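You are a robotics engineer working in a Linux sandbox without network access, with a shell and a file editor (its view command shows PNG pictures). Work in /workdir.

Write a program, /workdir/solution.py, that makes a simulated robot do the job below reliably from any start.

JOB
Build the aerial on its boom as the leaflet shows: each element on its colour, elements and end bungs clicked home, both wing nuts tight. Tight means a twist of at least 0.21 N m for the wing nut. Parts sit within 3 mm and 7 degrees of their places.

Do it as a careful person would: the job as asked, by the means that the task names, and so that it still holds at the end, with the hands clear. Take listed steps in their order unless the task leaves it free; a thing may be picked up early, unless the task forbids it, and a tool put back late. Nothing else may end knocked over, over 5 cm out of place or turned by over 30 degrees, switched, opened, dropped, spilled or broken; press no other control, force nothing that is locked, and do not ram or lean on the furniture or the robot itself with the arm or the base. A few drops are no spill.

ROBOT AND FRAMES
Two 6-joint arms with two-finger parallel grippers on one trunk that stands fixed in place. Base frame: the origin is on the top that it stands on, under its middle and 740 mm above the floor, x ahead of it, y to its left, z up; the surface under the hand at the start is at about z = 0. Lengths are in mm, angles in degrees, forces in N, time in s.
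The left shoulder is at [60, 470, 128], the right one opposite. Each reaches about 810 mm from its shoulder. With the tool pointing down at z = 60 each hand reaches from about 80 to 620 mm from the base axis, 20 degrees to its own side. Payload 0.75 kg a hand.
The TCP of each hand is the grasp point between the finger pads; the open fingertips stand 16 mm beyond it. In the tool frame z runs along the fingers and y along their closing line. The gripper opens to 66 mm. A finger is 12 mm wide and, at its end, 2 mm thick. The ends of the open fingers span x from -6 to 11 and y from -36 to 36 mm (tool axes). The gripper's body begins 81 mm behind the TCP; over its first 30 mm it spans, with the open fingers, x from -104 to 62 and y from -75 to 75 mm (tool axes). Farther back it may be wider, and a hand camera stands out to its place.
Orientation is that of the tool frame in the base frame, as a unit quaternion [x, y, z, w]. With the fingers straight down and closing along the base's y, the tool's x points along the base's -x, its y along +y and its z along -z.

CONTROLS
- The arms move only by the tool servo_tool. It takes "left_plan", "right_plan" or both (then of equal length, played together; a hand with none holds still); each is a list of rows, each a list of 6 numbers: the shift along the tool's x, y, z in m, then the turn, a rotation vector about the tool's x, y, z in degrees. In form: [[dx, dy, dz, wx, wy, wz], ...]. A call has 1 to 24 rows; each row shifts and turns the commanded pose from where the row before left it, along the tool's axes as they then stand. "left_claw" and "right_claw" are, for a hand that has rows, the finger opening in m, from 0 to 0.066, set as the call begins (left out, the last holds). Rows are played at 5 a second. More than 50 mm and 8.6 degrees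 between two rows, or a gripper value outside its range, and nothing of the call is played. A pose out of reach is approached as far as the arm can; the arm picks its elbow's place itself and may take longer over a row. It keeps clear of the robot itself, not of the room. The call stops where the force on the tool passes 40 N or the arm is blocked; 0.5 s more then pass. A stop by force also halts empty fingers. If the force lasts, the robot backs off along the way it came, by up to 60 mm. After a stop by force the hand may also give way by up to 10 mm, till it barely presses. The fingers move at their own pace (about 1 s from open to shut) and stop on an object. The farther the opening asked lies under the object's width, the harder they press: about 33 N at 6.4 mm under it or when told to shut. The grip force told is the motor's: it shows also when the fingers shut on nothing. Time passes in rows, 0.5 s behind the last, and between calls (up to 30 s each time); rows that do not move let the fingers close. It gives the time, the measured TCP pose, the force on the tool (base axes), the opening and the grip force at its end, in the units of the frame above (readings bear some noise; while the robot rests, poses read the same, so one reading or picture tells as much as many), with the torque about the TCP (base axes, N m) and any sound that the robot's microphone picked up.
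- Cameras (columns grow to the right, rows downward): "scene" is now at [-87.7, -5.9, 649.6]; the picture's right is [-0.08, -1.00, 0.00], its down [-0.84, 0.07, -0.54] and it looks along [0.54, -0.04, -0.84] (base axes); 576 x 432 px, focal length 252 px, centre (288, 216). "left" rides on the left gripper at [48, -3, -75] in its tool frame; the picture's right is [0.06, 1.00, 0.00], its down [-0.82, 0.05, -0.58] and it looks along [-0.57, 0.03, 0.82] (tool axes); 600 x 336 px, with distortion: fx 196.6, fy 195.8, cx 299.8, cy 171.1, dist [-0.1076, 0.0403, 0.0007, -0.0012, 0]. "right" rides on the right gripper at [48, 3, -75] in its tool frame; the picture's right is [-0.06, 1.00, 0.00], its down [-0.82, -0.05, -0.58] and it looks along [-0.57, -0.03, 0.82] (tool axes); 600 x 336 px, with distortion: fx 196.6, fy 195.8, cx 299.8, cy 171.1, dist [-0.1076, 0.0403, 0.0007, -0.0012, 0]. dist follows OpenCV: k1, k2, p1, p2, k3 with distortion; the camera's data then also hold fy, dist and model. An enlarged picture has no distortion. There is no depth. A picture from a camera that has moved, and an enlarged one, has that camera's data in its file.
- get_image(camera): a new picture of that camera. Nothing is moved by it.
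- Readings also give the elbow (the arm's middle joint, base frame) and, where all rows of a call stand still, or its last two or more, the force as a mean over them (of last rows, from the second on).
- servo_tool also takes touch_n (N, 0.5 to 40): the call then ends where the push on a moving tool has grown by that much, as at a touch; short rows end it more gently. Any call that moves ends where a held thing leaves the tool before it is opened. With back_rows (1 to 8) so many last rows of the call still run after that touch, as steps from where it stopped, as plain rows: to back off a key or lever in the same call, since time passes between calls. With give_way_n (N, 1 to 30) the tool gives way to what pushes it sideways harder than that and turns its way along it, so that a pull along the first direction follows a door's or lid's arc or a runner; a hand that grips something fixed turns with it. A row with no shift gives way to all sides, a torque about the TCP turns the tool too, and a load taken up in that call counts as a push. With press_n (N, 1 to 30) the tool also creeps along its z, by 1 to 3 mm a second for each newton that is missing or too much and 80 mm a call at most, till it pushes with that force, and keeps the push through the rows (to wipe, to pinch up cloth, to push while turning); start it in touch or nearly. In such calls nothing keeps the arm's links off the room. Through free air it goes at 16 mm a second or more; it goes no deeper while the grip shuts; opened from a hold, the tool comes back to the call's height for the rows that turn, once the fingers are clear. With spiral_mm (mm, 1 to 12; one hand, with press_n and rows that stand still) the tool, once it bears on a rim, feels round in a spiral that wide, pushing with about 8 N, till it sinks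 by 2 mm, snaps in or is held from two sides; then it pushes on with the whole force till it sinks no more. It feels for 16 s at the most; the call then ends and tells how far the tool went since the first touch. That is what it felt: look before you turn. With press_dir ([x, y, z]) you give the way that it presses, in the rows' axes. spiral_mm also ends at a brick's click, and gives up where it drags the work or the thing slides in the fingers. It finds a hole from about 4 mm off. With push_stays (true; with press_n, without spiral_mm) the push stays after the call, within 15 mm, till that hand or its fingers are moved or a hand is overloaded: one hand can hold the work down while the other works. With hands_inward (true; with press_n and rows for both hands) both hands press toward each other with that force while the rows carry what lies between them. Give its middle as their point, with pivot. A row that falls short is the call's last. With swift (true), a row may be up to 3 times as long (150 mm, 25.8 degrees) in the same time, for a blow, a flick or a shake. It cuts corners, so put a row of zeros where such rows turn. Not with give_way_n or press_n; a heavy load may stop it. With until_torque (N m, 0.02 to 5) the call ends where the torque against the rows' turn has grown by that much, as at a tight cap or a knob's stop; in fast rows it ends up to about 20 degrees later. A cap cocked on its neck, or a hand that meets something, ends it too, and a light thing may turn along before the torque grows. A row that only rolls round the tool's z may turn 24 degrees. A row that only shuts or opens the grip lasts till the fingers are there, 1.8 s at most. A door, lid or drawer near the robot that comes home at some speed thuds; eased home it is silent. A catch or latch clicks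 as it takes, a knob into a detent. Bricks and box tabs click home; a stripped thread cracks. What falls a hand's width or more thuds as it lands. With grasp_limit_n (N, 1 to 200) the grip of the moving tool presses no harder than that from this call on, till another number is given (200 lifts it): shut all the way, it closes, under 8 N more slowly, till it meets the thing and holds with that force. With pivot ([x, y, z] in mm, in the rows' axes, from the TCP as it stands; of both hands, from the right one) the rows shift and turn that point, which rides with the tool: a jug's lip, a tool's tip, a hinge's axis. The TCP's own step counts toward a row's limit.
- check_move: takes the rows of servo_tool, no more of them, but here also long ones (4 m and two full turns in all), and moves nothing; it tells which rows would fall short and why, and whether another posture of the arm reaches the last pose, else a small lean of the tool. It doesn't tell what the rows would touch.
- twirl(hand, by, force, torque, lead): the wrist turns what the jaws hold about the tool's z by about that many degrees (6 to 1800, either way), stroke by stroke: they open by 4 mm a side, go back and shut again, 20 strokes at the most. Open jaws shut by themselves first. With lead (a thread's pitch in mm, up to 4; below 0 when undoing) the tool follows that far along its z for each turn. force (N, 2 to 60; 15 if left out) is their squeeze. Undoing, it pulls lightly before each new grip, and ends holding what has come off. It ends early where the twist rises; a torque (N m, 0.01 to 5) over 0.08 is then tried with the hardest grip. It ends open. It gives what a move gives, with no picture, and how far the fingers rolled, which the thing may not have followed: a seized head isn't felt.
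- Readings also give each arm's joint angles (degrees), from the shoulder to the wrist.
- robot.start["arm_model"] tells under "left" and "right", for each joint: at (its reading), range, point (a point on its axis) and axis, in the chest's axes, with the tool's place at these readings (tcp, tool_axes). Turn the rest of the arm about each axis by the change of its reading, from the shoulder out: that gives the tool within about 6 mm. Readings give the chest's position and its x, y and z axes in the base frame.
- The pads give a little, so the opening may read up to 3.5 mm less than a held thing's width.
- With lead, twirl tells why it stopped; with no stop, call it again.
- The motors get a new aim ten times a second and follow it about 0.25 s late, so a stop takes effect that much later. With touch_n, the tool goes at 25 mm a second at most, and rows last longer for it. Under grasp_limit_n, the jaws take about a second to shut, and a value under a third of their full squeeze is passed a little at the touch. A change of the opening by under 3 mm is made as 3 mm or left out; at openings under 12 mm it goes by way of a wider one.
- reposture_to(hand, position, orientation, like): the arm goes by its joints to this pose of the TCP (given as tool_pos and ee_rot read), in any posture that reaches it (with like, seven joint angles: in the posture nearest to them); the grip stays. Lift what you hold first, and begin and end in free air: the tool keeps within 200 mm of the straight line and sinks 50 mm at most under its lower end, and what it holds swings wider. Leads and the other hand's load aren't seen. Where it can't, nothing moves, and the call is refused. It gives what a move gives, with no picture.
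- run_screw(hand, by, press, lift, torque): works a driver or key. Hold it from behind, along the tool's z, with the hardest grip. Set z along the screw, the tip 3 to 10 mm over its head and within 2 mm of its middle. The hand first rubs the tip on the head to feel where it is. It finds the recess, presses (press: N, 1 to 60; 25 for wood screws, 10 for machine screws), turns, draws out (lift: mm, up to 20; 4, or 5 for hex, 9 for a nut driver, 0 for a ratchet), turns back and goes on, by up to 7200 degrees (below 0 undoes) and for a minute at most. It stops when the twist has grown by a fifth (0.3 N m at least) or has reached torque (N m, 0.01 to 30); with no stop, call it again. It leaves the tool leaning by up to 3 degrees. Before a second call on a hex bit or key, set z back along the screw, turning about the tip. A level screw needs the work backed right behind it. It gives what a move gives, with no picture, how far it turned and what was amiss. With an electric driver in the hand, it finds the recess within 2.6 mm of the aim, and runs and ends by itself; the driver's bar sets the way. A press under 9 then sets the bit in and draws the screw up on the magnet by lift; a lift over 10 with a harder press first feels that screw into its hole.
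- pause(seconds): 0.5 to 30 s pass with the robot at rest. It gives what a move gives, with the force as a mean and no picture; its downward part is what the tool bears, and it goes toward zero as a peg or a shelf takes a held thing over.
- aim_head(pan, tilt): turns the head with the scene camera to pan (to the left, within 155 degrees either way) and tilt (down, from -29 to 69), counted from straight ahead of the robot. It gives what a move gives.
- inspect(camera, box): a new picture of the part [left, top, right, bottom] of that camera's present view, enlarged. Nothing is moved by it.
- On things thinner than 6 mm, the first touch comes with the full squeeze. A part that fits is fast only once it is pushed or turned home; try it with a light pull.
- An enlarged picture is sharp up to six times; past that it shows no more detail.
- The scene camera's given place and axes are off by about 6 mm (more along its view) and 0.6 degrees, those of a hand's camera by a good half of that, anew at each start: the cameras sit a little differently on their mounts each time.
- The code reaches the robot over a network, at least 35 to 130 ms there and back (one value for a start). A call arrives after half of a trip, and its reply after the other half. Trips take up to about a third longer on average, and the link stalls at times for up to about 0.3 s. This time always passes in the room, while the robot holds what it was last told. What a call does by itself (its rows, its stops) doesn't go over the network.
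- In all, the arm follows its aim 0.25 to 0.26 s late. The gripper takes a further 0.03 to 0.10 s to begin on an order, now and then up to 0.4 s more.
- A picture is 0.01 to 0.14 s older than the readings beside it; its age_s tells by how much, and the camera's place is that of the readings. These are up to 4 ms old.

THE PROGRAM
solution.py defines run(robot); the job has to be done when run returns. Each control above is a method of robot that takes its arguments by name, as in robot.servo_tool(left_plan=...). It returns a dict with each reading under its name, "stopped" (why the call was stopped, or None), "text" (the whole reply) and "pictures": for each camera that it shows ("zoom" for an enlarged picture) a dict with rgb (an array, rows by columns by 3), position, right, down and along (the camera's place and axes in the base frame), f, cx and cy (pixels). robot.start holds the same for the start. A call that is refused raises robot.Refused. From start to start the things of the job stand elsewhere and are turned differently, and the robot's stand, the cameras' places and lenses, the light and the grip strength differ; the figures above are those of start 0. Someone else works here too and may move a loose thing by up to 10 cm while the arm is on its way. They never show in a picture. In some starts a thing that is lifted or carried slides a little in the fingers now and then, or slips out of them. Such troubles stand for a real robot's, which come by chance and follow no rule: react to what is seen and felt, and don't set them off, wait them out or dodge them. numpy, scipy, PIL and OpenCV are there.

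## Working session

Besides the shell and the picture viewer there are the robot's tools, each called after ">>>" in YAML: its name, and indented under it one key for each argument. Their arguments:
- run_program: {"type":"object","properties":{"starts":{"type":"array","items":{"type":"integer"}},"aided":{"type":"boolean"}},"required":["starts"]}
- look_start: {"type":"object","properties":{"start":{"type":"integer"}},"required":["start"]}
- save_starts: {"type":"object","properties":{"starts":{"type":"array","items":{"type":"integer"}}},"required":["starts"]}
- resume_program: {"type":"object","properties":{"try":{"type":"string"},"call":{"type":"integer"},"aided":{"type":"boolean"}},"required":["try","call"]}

Start 0 reads:
time: 0.0
left_tool_pos: [336.1, 113.3, 242.1]
left_ee_rot: [0.001, 1.0, 0.005, -0.003]
left_wrist_force: [-0.1, -0.5, -0.7]
left_torque: [-0.03, 0.0, 0.05]
left_gripper_width: 66.0
left_gripper_force: 0.0
left_joint angles: [52.3, 19.9, 0.0, 60.1, 0.0, 100.7, 52.2]
left_elbow: [157.0, 345.0, 389.9]
right_tool_pos: [269.8, -107.0, 286.1]
right_ee_rot: [-0.002, 1.0, -0.005, -0.003]
right_wrist_force: [1.0, -0.2, 0.3]
right_torque: [0.02, 0.04, -0.04]
right_gripper_width: 66.0
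right_gripper_force: 0.1
right_joint angles: [60.0, 14.6, 0.0, 59.5, 0.1, 106.7, 59.8]
right_elbow: [127.1, -355.0, 403.1]
chest position: [-0.0, 0.0, 128.1]
chest axes: [[1.0, 0.0, 0.0], [0.0, 1.0, 0.0], [0.0, 0.0, 1.0]]
head pan, tilt: [-4.7, 57.5]
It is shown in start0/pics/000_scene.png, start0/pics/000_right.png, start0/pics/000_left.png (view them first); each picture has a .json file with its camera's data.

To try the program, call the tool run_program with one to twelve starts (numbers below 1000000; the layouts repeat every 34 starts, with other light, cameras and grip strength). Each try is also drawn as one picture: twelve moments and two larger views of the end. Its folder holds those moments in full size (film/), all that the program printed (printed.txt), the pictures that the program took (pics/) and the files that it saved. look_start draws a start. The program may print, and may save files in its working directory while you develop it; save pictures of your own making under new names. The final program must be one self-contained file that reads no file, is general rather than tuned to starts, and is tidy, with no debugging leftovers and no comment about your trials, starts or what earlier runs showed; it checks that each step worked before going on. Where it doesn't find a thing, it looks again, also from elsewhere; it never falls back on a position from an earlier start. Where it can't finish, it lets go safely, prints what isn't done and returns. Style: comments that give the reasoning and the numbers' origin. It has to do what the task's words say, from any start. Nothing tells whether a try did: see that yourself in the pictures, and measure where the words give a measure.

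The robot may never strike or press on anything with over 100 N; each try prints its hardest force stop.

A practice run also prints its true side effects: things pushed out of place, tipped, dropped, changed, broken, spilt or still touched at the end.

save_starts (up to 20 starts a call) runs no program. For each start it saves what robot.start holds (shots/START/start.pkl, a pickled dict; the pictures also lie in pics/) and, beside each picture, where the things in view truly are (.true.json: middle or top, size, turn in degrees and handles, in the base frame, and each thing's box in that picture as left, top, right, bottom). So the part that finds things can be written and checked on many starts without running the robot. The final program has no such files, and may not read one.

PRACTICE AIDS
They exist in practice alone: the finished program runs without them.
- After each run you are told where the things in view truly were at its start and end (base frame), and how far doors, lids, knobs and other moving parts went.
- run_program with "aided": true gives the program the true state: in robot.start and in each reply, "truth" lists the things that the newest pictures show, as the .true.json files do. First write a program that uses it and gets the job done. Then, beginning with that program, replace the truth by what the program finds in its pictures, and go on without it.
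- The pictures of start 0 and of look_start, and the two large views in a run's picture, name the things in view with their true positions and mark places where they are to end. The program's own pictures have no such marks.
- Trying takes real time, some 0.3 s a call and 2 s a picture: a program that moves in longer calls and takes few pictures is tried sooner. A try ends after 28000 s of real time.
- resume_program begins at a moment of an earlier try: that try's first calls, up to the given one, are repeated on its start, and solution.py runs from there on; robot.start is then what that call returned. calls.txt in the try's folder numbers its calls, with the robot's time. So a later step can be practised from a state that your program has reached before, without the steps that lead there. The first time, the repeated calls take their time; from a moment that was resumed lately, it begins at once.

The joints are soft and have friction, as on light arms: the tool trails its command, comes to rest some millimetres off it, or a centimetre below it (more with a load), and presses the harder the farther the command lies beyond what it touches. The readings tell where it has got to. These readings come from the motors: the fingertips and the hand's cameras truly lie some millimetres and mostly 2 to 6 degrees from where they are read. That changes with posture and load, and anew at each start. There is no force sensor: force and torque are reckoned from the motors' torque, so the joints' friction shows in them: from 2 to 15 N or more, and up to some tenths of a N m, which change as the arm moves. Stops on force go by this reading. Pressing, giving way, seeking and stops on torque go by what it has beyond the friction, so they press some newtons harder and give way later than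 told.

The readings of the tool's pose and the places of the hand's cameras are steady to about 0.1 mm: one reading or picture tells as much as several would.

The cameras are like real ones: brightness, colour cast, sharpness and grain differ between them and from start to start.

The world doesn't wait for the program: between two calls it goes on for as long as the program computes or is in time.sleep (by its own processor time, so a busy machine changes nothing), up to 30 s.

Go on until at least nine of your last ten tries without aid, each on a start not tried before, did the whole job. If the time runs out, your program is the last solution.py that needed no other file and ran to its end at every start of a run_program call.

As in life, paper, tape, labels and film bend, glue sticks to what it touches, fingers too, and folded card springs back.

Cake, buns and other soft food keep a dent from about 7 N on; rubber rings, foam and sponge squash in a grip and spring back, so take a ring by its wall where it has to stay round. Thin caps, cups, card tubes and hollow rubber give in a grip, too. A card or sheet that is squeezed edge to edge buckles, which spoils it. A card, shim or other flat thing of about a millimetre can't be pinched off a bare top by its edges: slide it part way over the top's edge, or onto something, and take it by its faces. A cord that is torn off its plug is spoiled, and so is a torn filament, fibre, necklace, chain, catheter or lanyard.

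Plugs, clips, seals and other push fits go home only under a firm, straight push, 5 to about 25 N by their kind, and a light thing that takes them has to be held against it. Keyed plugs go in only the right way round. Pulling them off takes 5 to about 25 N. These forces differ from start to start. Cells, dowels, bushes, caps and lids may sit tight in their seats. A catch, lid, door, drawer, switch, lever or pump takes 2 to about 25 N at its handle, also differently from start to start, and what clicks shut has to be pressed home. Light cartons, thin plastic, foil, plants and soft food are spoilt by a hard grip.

```bash
cd /workdir; ls -laR . | head -50; cat start0/pics/*.json; nproc; free -g; python3 -V; python3 -c "import cv2, scipy, numpy; print(cv2.__version__, scipy.__version__, numpy.__version__)"
```

```text
.:
total 16
drwxr-xr-x  4 agent agent 4096 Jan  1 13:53 .
drwxr-xr-x 22 root  root  4096 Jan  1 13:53 ..
drwxr-xr-x  2 agent agent 4096 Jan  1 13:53 pics
drwxr-xr-x  3 agent agent 4096 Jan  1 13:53 start0

./pics:
total 8
drwxr-xr-x 2 agent agent 4096 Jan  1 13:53 .
drwxr-xr-x 4 agent agent 4096 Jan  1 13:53 ..

./start0:
total 12
drwxr-xr-x 3 agent agent 4096 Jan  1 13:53 .
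drwxr-xr-x 4 agent agent 4096 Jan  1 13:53 ..
drwxr-xr-x 2 agent agent 4096 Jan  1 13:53 pics

./start0/pics:
total 872
drwxr-xr-x 2 agent agent   4096 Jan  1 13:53 .
drwxr-xr-x 3 agent agent   4096 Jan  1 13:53 ..
-rw-r--r-- 1 agent agent    273 Jan  1  1970 000_left.json
-rw-r--r-- 1 agent agent 286014 Jan  1  1970 000_left.png
-rw-r--r-- 1 agent agent    277 Jan  1  1970 000_right.json
-rw-r--r-- 1 agent agent 223794 Jan  1  1970 000_right.png
-rw-r--r-- 1 agent agent    193 Jan  1  1970 000_scene.json
-rw-r--r-- 1 agent agent 358692 Jan  1  1970 000_scene.png
{"position": [287.9, 108.7, 317.2], "right": [-0.0577, 0.9983, 0.0118], "down": [0.8204, 0.0407, 0.5703], "along": [0.5688, 0.0426, -0.8213], "f": 196.6, "cx": 299.8, "cy": 171.1, "fy": 195.8, "dist": [-0.1076, 0.0403, 0.0007, -0.0012, 0], "model": "radial", "age_s": 0.13}{"position": [222.6, -102.2, 360.9], "right": [0.0581, 0.9982, -0.0098], "down": [0.8203, -0.0421, 0.5705], "along": [0.5691, -0.0412, -0.8213], "f": 196.6, "cx": 299.8, "cy": 171.1, "fy": 195.8, "dist": [-0.1076, 0.0403, 0.0007, -0.0012, 0], "model": "radial", "age_s": 0.101}{"position": [-87.7, -5.9, 649.6], "right": [-0.0818, -0.9966, 0.0], "down": [-0.8403, 0.069, -0.5377], "along": [0.5359, -0.044, -0.8431], "f": 252.1, "cx": 288.0, "cy": 216.0, "age_s": 0.114}2
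               total        used        free      shared  buff/cache   available
Mem:               3           0           3           0           0           3
Swap:              0           0           0
Python 3.13.15
4.12.0 1.16.1 2.3.5
```

View /workdir/start0/pics/000_scene.png

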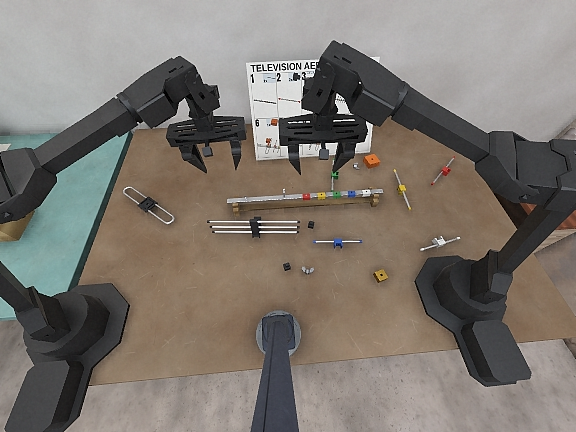

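View /workdir/start0/pics/000_left.png

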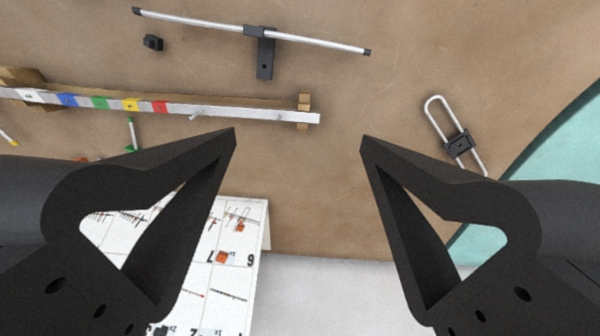

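View /workdir/start0/pics/000_right.png

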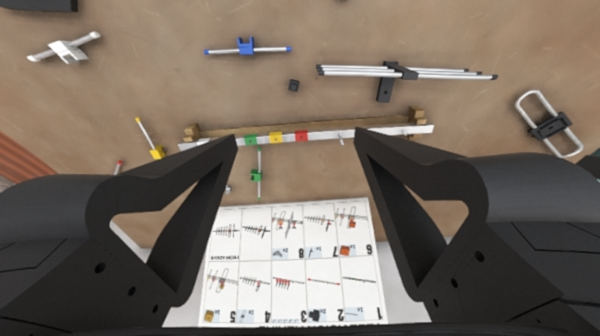

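>>> look_start:
  start: 0

```text
time: 0.0
left_tool_pos: [336.1, 113.3, 242.1]
left_ee_rot: [0.001, 1.0, 0.005, -0.003]
left_wrist_force: [-0.1, -0.5, -0.7]
left_torque: [-0.03, 0.0, 0.05]
left_gripper_width: 66.0
left_gripper_force: 0.0
left_joint angles: [52.3, 19.9, 0.0, 60.1, 0.0, 100.7, 52.2]
left_elbow: [157.0, 345.0, 389.9]
right_tool_pos: [269.8, -107.0, 286.1]
right_ee_rot: [-0.002, 1.0, -0.005, -0.003]
right_wrist_force: [1.0, -0.2, 0.3]
right_torque: [0.02, 0.04, -0.04]
right_gripper_width: 66.0
right_gripper_force: 0.1
right_joint angles: [60.0, 14.6, 0.0, 59.5, 0.1, 106.7, 59.8]
right_elbow: [127.1, -355.0, 403.1]
chest position: [-0.0, 0.0, 128.1]
chest axes: [[1.0, 0.0, 0.0], [0.0, 1.0, 0.0], [0.0, 0.0, 1.0]]
head pan, tilt: [-4.7, 57.5]
pictures: runs/001_start0/pics/000_scene.png, runs/001_start0/pics/000_right.png, runs/001_start0/pics/000_left.png
```

>>> save_starts:
  starts: [0,1,2,3,4,5,6,7,8,9,10,11,12,13,14,15,16,17,18,19]

```text
shots/0: start.pkl, 
shots/1: start.pkl, pics/000_scene.true.json, pics/000_right.true.json, pics/000_left.true.json
shots/2: start.pkl, 
shots/3: start.pkl, 
shots/4: start.pkl, 
shots/5: start.pkl, 
shots/6: start.pkl, pics/000_scene.true.json, pics/000_right.true.json, pics/000_left.true.json
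shots/7: start.pkl, 
shots/8: start.pkl, 
shots/9: start.pkl, 
shots/10: start.pkl, 
shots/11: start.pkl, 
shots/12: start.pkl, 
shots/13: start.pkl, 
shots/14: start.pkl, 
shots/15: start.pkl, pics/000_scene.true.json, pics/000_right.true.json, pics/000_left.true.json
shots/16: start.pkl, pics/000_scene.true.json, pics/000_right.true.json, pics/000_left.true.json
shots/17: start.pkl, pics/000_scene.true.json, pics/000_right.true.json, pics/000_left.true.json
shots/18: start.pkl, 
shots/19: start.pkl, pics/000_scene.true.json, pics/000_right.true.json, pics/000_left.true.json
```

```bash
cd /workdir; ls -R shots/0 shots/1 runs; cat shots/1/pics/000_scene.true.json; echo; cat shots/1/pics/000_left.true.json
```

```text
runs:
001_start0

runs/001_start0:
pics

runs/001_start0/pics:
000_left.json
000_left.png
000_right.json
000_right.png
000_scene.json
000_scene.png

shots/0:
pics
start.pkl

shots/0/pics:
000_left.json
000_left.png
000_right.json
000_right.png
000_scene.json
000_scene.png

shots/1:
pics
start.pkl

shots/1/pics:
000_left.json
000_left.png
000_left.true.json
000_right.json
000_right.png
000_right.true.json
000_scene.json
000_scene.png
000_scene.true.json
{"time_s": 0.0, "things": [{"name": "loop dipole", "centre": [275.0, 403.0, 9.0], "size": [44.0, 229.0, 18.0], "yaw": 96.0, "tilt": 0, "foot_top_z": [0.0, 18.0], "box": [116, 228, 142, 302]}, {"name": "brass matching block", "centre": [514.0, 45.0, 9.0], "size": [26.0, 26.0, 17.0], "yaw": 49.0, "tilt": 0, "foot_top_z": [0.0, 17.0], "box": [253, 184, 264, 195]}, {"name": "orange rain cover", "centre": [295.0, 19.0, 11.0], "size": [41.0, 41.0, 22.0], "yaw": 17.0, "tilt": 0, "foot_top_z": [0.0, 22.0], "box": [259, 235, 278, 255]}, {"name": "three-rod reflector", "centre": [376.0, 294.0, 42.0], "size": [68.0, 250.0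, 84.0], "yaw": 90.0, "tilt": 0, "foot_top_z": [0.0, 84.0], "box": [146, 182, 189, 266]}, {"name": "red element", "centre": [320.0, -521.0, 9.0], "size": [18.0, 176.0, 24.0], "yaw": -48.0, "tilt": 90, "foot_top_z": [0.0, 18.0], "box": [419, 207, 478, 241]}, {"name": "yellow element", "centre": [463.0, -284.0, 9.0], "size": [18.0, 164.0, 24.0], "yaw": 83.0, "tilt": 90, "foot_top_z": [0.0, 18.0], "box": [352, 176, 362, 215]}, {"name": "green element", "centre": [431.0, -28.0, 9.0], "size": [18.0, 152.0, 24.0], "yaw": 3.0, "tilt": 90, "foot_top_z": [-2.0, 21.0], "box": [276, 190, 286, 227]}, {"name": "blue element", "centre": [109.0, -229.0, 9.0], "size": [18.0, 140.0, 24.0], "yaw": 14.0, "tilt": 90, "foot_top_z": [0.0, 18.0], "box": [343, 290, 395, 311]}, {"name": "white element", "centre": [161.0, -27.0, 9.0], "size": [18.0, 128.0, 24.0], "yaw": -113.0, "tilt": 90, "foot_top_z": [0.0, 18.0], "box": [281, 267, 298, 315]}, {"name": "wing nut", "centre": [367.0, -382.0, 7.0], "size": [33.0, 14.0, 18.0], "yaw": 75.0, "tilt": 90, "foot_top_z": [0.0, 14.0], "box": [390, 213, 402, 220]}, {"name": "wing nut", "centre": [459.0, -346.0, 7.0], "size": [33.0, 14.0, 18.0], "yaw": 144.0, "tilt": 90, "foot_top_z": [0.0, 14.0]}, {"name": "black end bung", "centre": [315.0, 187.0, 12.0], "size": [17.0, 17.0, 24.0], "yaw": -113.0, "tilt": 180, "foot_top_z": [0.0, 24.0], "box": [206, 239, 215, 248]}, {"name": "black end bung", "centre": [237.0, 70.0, 12.0], "size": [17.0, 17.0, 24.0], "yaw": -109.0, "tilt": 180, "foot_top_z": [0.0, 24.0], "box": [247, 261, 255, 269]}, {"name": "aerial boom", "centre": [378.0, -10.0, 56.0], "size": [480.0, 15.0, 53.0], "yaw": -90.0, "tilt": 0, "foot_top_z": [30.0, 83.0], "box": [194, 207, 356, 224]}, {"name": "leaflet", "centre": [676.0, -3.0, 133.0], "size":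 [420.0, 193.0, 265.0], "yaw": -92.0, "tilt": 0, "foot_top_z": [0.0, 265.0], "box": [197, 79, 331, 178]}]}
{"time_s": 0.0, "things": [{"name": "loop dipole", "centre": [275.0, 403.0, 9.0], "size": [44.0, 229.0, 18.0], "yaw": 96.0, "tilt": 0, "foot_top_z": [0.0, 18.0], "box": [404, -10, 469, 129]}, {"name": "brass matching block", "centre": [514.0, 45.0, 9.0], "size": [26.0, 26.0, 17.0], "yaw": 49.0, "tilt": 0, "foot_top_z": [0.0, 17.0], "box": [223, 167, 236, 183]}, {"name": "orange rain cover", "centre": [295.0, 19.0, 11.0], "size": [41.0, 41.0, 22.0], "yaw": 17.0, "tilt": 0, "foot_top_z": [0.0, 22.0], "box": [165, 41, 210, 80]}, {"name": "three-rod reflector", "centre": [376.0, 294.0, 42.0], "size": [68.0, 250.0, 84.0], "yaw": 90.0, "tilt": 0, "foot_top_z": [0.0, 84.0], "box": [334, 39, 417, 196]}, {"name": "red element", "centre": [320.0, -521.0, 9.0], "size": [18.0, 176.0, 24.0], "yaw": -48.0, "tilt": 90, "foot_top_z": [0.0, 18.0]}, {"name": "yellow element", "centre": [463.0, -284.0, 9.0], "size": [18.0, 164.0, 24.0], "yaw": 83.0, "tilt": 90, "foot_top_z": [0.0, 18.0], "box": [37, 124, 72, 162]}, {"name": "green element", "centre": [431.0, -28.0, 9.0], "size": [18.0, 152.0, 24.0], "yaw": 3.0, "tilt": 90, "foot_top_z": [-2.0, 21.0], "box": [168, 98, 192, 143]}, {"name": "blue element", "centre": [109.0, -229.0, 9.0], "size": [18.0, 140.0, 24.0], "yaw": 14.0, "tilt": 90, "foot_top_z": [0.0, 18.0]}, {"name": "white element", "centre": [161.0, -27.0, 9.0], "size": [18.0, 128.0, 24.0], "yaw": -113.0, "tilt": 90, "foot_top_z": [0.0, 18.0]}, {"name": "wing nut", "centre": [367.0, -382.0, 7.0], "size": [33.0, 14.0, 18.0], "yaw": 75.0, "tilt": 90, "foot_top_z": [0.0, 14.0]}, {"name": "wing nut", "centre": [459.0, -346.0, 7.0], "size": [33.0, 14.0, 18.0], "yaw": 144.0, "tilt":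 90, "foot_top_z": [0.0, 14.0], "box": [-2, 138, 24, 154]}, {"name": "black end bung", "centre": [315.0, 187.0, 12.0], "size": [17.0, 17.0, 24.0], "yaw": -113.0, "tilt": 180, "foot_top_z": [0.0, 24.0], "box": [291, 70, 304, 85]}, {"name": "black end bung", "centre": [237.0, 70.0, 12.0], "size": [17.0, 17.0, 24.0], "yaw": -109.0, "tilt": 180, "foot_top_z": [0.0, 24.0], "box": [208, 7, 225, 26]}, {"name": "aerial boom", "centre": [378.0, -10.0, 56.0], "size": [480.0, 15.0, 53.0], "yaw": -90.0, "tilt": 0, "foot_top_z": [30.0, 83.0], "box": [1, 103, 323, 131]}, {"name": "leaflet", "centre": [676.0, -3.0, 133.0], "size": [420.0, 193.0, 265.0], "yaw": -92.0, "tilt": 0, "foot_top_z": [0.0, 265.0], "box": [100, 192, 302, 357]}]}
```

View /workdir/runs/001_start0/pics/000_scene.png

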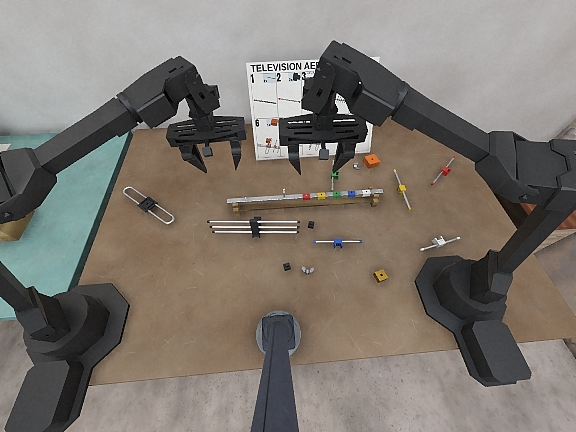

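```bash
cd /workdir; python3 -c "
import pickle, pprint
d=pickle.load(open('shots/0/start.pkl','rb'))
for k,v in d.items():
    if k=='pictures':
        for c,p in v.items(): print(c,{a:(b if a!='rgb' else b.shape) for a,b in p.items()})
    else: print(k); pprint.pprint(v,width=200)
"
python3 -c "
from PIL import Image
ims=[Image.open(f'/workdir/shots/{i}/pics/000_scene.png') for i in range(20)]
for j in range(0,20,6):
    s=Image.new('RGB',(576*3,432*2))
    for k,im in enumerate(ims[j:j+6]): s.paste(im,(576*(k%3),432*(k//3)))
    s.save(f'/workdir/pics/sheet{j}.png')
"
```

```text
stopped
None
text
('time: 0.0\n'
 'left_tool_pos: [336.1, 113.3, 242.1]\n'
 'left_ee_rot: [0.001, 1.0, 0.005, -0.003]\n'
 'left_wrist_force: [-0.1, -0.5, -0.7]\n'
 'left_torque: [-0.03, 0.0, 0.05]\n'
 'left_gripper_width: 66.0\n'
 'left_gripper_force: 0.0\n'
 'left_joint angles: [52.3, 19.9, 0.0, 60.1, 0.0, 100.7, 52.2]\n'
 'left_elbow: [157.0, 345.0, 389.9]\n'
 'right_tool_pos: [269.8, -107.0, 286.1]\n'
 'right_ee_rot: [-0.002, 1.0, -0.005, -0.003]\n'
 'right_wrist_force: [1.0, -0.2, 0.3]\n'
 'right_torque: [0.02, 0.04, -0.04]\n'
 'right_gripper_width: 66.0\n'
 'right_gripper_force: 0.1\n'
 'right_joint angles: [60.0, 14.6, 0.0, 59.5, 0.1, 106.7, 59.8]\n'
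 'right_elbow: [127.1, -355.0, 403.1]\n'
 'chest position: [-0.0, 0.0, 128.1]\n'
 'chest axes: [[1.0, 0.0, 0.0], [0.0, 1.0, 0.0], [0.0, 0.0, 1.0]]\n'
 'head pan, tilt: [-4.7, 57.5]')
time
0.0
left_tool_pos
[336.1, 113.3, 242.1]
left_ee_rot
[0.001, 1.0, 0.005, -0.003]
left_wrist_force
[-0.1, -0.5, -0.7]
left_torque
[-0.03, 0.0, 0.05]
left_gripper_width
66.0
left_gripper_force
0.0
left_joint angles
[52.3, 19.9, 0.0, 60.1, 0.0, 100.7, 52.2]
left_elbow
[157.0, 345.0, 389.9]
right_tool_pos
[269.8, -107.0, 286.1]
right_ee_rot
[-0.002, 1.0, -0.005, -0.003]
right_wrist_force
[1.0, -0.2, 0.3]
right_torque
[0.02, 0.04, -0.04]
right_gripper_width
66.0
right_gripper_force
0.1
right_joint angles
[60.0, 14.6, 0.0, 59.5, 0.1, 106.7, 59.8]
right_elbow
[127.1, -355.0, 403.1]
chest position
[-0.0, 0.0, 128.1]
chest axes
[[1.0, 0.0, 0.0], [0.0, 1.0, 0.0], [0.0, 0.0, 1.0]]
head pan, tilt
[-4.7, 57.5]
scene {'position': array([-87.7,  -5.9, 649.6]), 'right': array([-0.0818, -0.9966,  0.    ]), 'down': array([-0.8403,  0.069 , -0.5377]), 'along': array([ 0.5359, -0.044 , -0.8431]), 'f': 252.1, 'cx': 288.0, 'cy': 216.0, 'age_s': 0.114, 'rgb': (432, 576, 3)}
right {'position': array([ 222.6, -102.2,  360.9]), 'right': array([ 0.0581,  0.9982, -0.0098]), 'down': array([ 0.8203, -0.0421,  0.5705]), 'along': array([ 0.5691, -0.0412, -0.8213]), 'f': 196.6, 'cx': 299.8, 'cy': 171.1, 'fy': 195.8, 'dist': array([-0.1076,  0.0403,  0.0007, -0.0012,  0.    ]), 'model': 'radial', 'age_s': 0.101, 'rgb': (336, 600, 3)}
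left {'position': array([287.9, 108.7, 317.2]), 'right': array([-0.0577,  0.9983,  0.0118]), 'down': array([0.8204, 0.0407, 0.5703]), 'along': array([ 0.5688,  0.0426, -0.8213]), 'f': 196.6, 'cx': 299.8, 'cy': 171.1, 'fy': 195.8, 'dist': array([-0.1076,  0.0403,  0.0007, -0.0012,  0.    ]), 'model': 'radial', 'age_s': 0.13, 'rgb': (336, 600, 3)}
arm_model
{'left': {'at': [52.27, 19.93, 0.0, 60.1, -0.02, 100.73, 52.16],
          'axis': [[0.0, 0.0, -1.0], [0.7909, 0.612, 0.0], [0.0, 0.0, 0.0], [0.7909, 0.612, 0.0], [-0.6028, 0.7789, -0.1732], [0.7908, 0.6121, 0.0003], [0.0077, -0.0106, 0.9999]],
          'point': [[60.0, 470.0, -48.0], [60.0, 470.0, 0.0], [60.0, 470.0, 0.0], [156.8, 344.9, 261.8], [277.4, 189.1, 296.4], [337.7, 111.2, 313.7], [336.9, 112.3, 209.0]],
          'range': [[-175.0, 175.0], [-104.0, 70.0], [0.0, 0.0], [2.0, 178.0], [-175.0, 175.0], [-105.0, 126.0], [-175.0, 175.0]],
          'slides': [False, False, False, False, False, False, False],
          'tcp': [336.2, 113.3, 114.0],
          'tool_axes': [[-1.0, 0.0009, 0.007], [0.001, 0.9999, 0.0105], [-0.007, 0.0106, -0.9999]]},
 'right': {'at': [59.95, 14.58, 0.0, 59.46, 0.07, 106.69, 59.77],
           'axis': [[0.0, 0.0, 1.0], [-0.8656, 0.5007, 0.0], [0.0, 0.0, 0.0], [-0.8656, 0.5007, 0.0], [0.4814, 0.8323, 0.2749], [-0.8658, 0.5004, 0.0013], [-0.0075, -0.0104, -0.9999]],
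           'point': [[60.0, -470.0, -48.0], [60.0, -470.0, 0.0], [60.0, -470.0, 0.0], [126.7, -354.7, 275.4], [223.0, -188.3, 330.4], [271.1, -105.1, 357.9], [270.3, -106.1, 253.1]],
           'range': [[-175.0, 175.0], [-104.0, 70.0], [0.0, 0.0], [2.0, 178.0], [-175.0, 175.0], [-105.0, 126.0], [-175.0, 175.0]],
           'slides': [False, False, False, False, False, False, False],
           'tcp': [269.7, -107.1, 158.1],
           'tool_axes': [[-1.0, -0.0027, 0.0067], [-0.0028, 0.9999, -0.0104], [-0.0067, -0.0104, -0.9999]]}}
```

View /workdir/pics/sheet0.png

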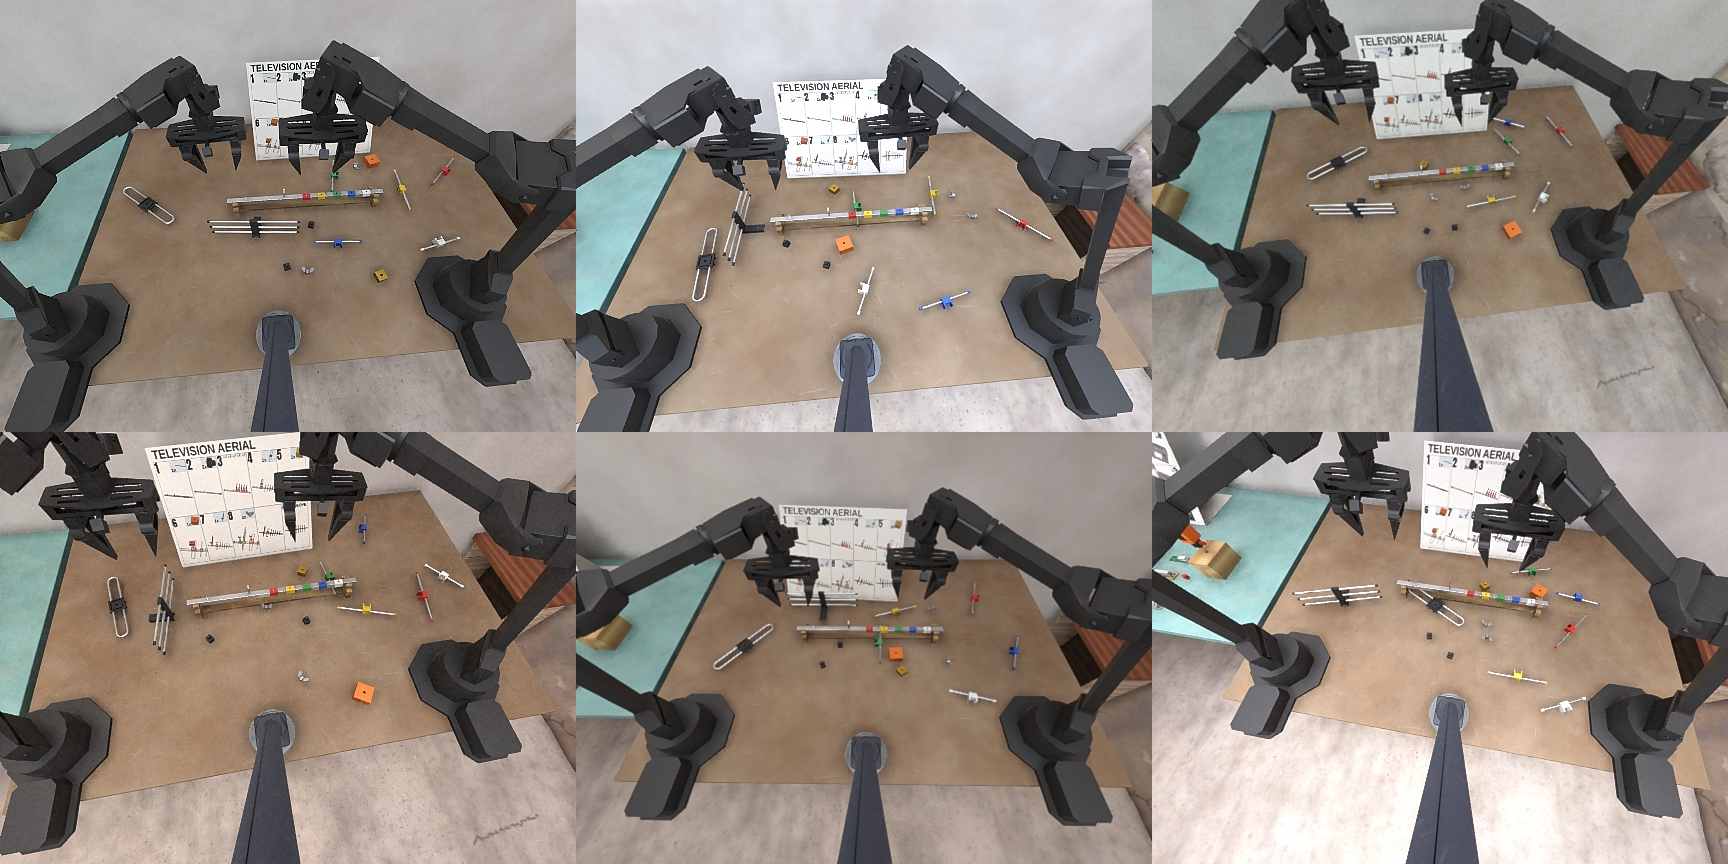

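```bash
cd /workdir; cat > solution.py <<'EOF'
import numpy as np, json
from scipy.spatial.transform import Rotation as Rot
def run(robot):
    print(json.dumps(robot.start.get('truth'), default=str))
    print(robot.start.keys())
    r = robot.servo_tool(left_plan=[[0.01,0.02,0,0,0,0]]*12, right_plan=[[0.005,-0.02,0,0,0,0]]*12)
    print(r['text']); print(r.keys(), r['pictures'].keys())
    r = robot.get_image(camera='scene'); print(r['text'])
    r = robot.inspect(camera='scene', box=[235,50,395,170]); print(r['text']); print({k:v for k,v in r['pictures']['zoom'].items() if k!='rgb'})
    for b in ([245,58,321,115],[305,55,385,115],[250,108,326,165],[305,105,385,165],[220,165,316,237],[300,150,396,222],[110,170,206,242],[270,225,366,297],[370,150,466,222],[370,220,466,292]):
        r = robot.inspect(camera='scene', box=b)
    print(r['text'])
    print(json.dumps(r.get('truth'), default=str))
EOF
```

```text
(no output)
```

>>> run_program:
  starts: [0]
  aided: true

```text
start 0: the program ran to its end; ended at 4 s after 13 calls; force stops 0; side effects: none; picture: runs/003_start0/film.png
truly, at the start (base frame, mm): 
truly, at the end (base frame, mm): 
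[]
dict_keys(['stopped', 'text', 'time', 'left_tool_pos', 'left_ee_rot', 'left_wrist_force', 'left_torque', 'left_gripper_width', 'left_gripper_force', 'left_joint angles', 'left_elbow', 'right_tool_pos', 'right_ee_rot', 'right_wrist_force', 'right_torque', 'right_gripper_width', 'right_gripper_force', 'right_joint angles', 'right_elbow', 'chest position', 'chest axes', 'head pan, tilt', 'truth', 'pictures', 'arm_model'])
time: 3.0
left_tool_pos: [218.6, 350.3, 245.5]
left_ee_rot: [0.001, 1.0, 0.001, 0.0]
left_wrist_force: [1.7, -2.0, 1.8]
left_torque: [-0.06, -0.1, 0.01]
left_gripper_width: 66.0
left_gripper_force: 0.1
left_joint angles: [37.1, -30.3, 0.0, 114.9, -0.1, 95.4, 37.0]
left_elbow: [-20.1, 529.9, 417.0]
right_tool_pos: [212.9, -344.5, 289.4]
right_ee_rot: [-0.002, 1.0, -0.001, -0.002]
right_wrist_force: [1.9, 1.7, 1.7]
right_torque: [0.04, -0.08, -0.03]
right_gripper_width: 66.0
right_gripper_force: 0.1
right_joint angles: [39.3, -29.0, 0.0, 105.5, 0.1, 103.7, 39.0]
right_elbow: [-12.1, -529.1, 419.2]
left joints allow a turn about the tool's z of: [210.0, -130.0]
right joints allow a turn about the tool's z of: [130.0, -210.0]
chest position: [-0.0, 0.0, 128.1]
chest axes: [[1.0, 0.0, 0.0], [0.0, 1.0, 0.0], [0.0, 0.0, 1.0]]
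head pan, tilt: [-4.7, 57.5]
dict_keys(['stopped', 'text', 'time', 'left_tool_pos', 'left_ee_rot', 'left_wrist_force', 'left_torque', 'left_gripper_width', 'left_gripper_force', 'left_joint angles', 'left_elbow', 'right_tool_pos', 'right_ee_rot', 'right_wrist_force', 'right_torque', 'right_gripper_width', 'right_gripper_force', 'right_joint angles', 'right_elbow', "left joints allow a turn about the tool's z of", "right joints allow a turn about the tool's z of", 'chest position', 'chest axes', 'head pan, tilt', 'truth', 'pictures']) dict_keys([])
taken
3.60 times; it has an f, cx and cy of its own
{'position': array([-87.7,  -5.9, 649.6]), 'right': array([-0.0818, -0.9966,  0.    ]), 'down': array([-0.8403,  0.069 , -0.5377]), 'along': array([ 0.5359, -0.044 , -0.8431]), 'f': 907.7, 'cx': 190.8, 'cy': 597.6, 'age_s': 0.128}
6.00 times; it has an f, cx and cy of its own
[]
```

```bash
cd /workdir; ls -R runs/003_start0; cat runs/003_start0/calls.txt
```

```text
runs/003_start0:
calls.txt
film
film.png
pics
printed.txt
solution.py

runs/003_start0/film:
00_0s.png
01_0s.png
02_0s.png
03_3s.png
04_3s.png
05_3s.png
06_3s.png
07_3s.png
08_3s.png
09_4s.png
10_4s.png
11_4s.png

runs/003_start0/pics:
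000_left.json
000_left.png
000_right.json
000_right.png
000_scene.json
000_scene.png
002_scene.json
002_scene.png
003_zoom.json
003_zoom.png
004_zoom.json
004_zoom.png
005_zoom.json
005_zoom.png
006_zoom.json
006_zoom.png
007_zoom.json
007_zoom.png
008_zoom.json
008_zoom.png
009_zoom.json
009_zoom.png
010_zoom.json
010_zoom.png
011_zoom.json
011_zoom.png
012_zoom.json
012_zoom.png
013_zoom.json
013_zoom.png
1 3.0 s servo_tool
2 3.1 s get_image
3 3.2 s inspect
4 3.4 s inspect
5 3.5 s inspect
6 3.6 s inspect
7 3.7 s inspect
8 3.8 s inspect
9 3.9 s inspect
10 4.0 s inspect
11 4.1 s inspect
12 4.2 s inspect
13 4.3 s inspect
```

View /workdir/runs/003_start0/film.png

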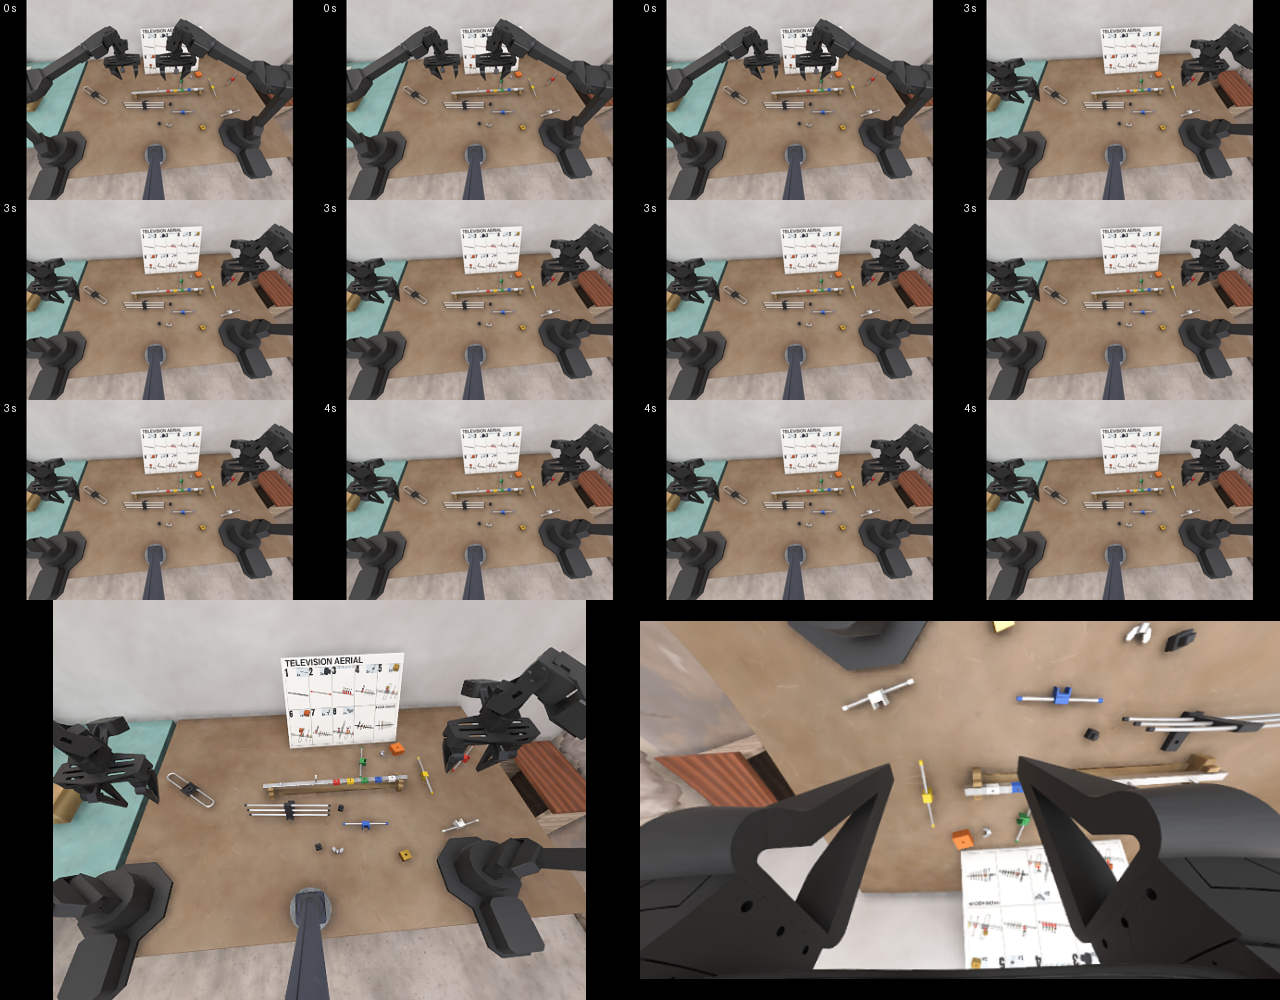

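```bash
cd /workdir; mkdir -p tools; cat > tools/sheet.py <<'EOF'
import sys
from PIL import Image, ImageDraw
# usage: sheet.py out cols scale files...
out=sys.argv[1]; cols=int(sys.argv[2]); sc=float(sys.argv[3]); fs=sys.argv[4:]
ims=[Image.open(f).convert('RGB') for f in fs]
ims=[im.resize((int(im.width*sc),int(im.height*sc)),Image.LANCZOS) for im in ims]
w=max(i.width for i in ims); h=max(i.height for i in ims)
rows=(len(ims)+cols-1)//cols
s=Image.new('RGB',(w*cols,h*rows))
for k,im in enumerate(ims):
    s.paste(im,(w*(k%cols),h*(k//cols)))
    ImageDraw.Draw(s).text((w*(k%cols)+3,h*(k//cols)+3),'/'.join(fs[k].split('/')[-3::2]),fill=(255,0,255))
s.save(out)
EOF
P=runs/003_start0/pics; python3 tools/sheet.py pics/a.png 2 1.5 $P/004_zoom.png $P/005_zoom.png $P/006_zoom.png $P/007_zoom.png; python3 tools/sheet.py pics/b.png 3 1 $P/008_zoom.png $P/009_zoom.png $P/010_zoom.png $P/011_zoom.png $P/012_zoom.png $P/013_zoom.png
```

```text
(no output)
```

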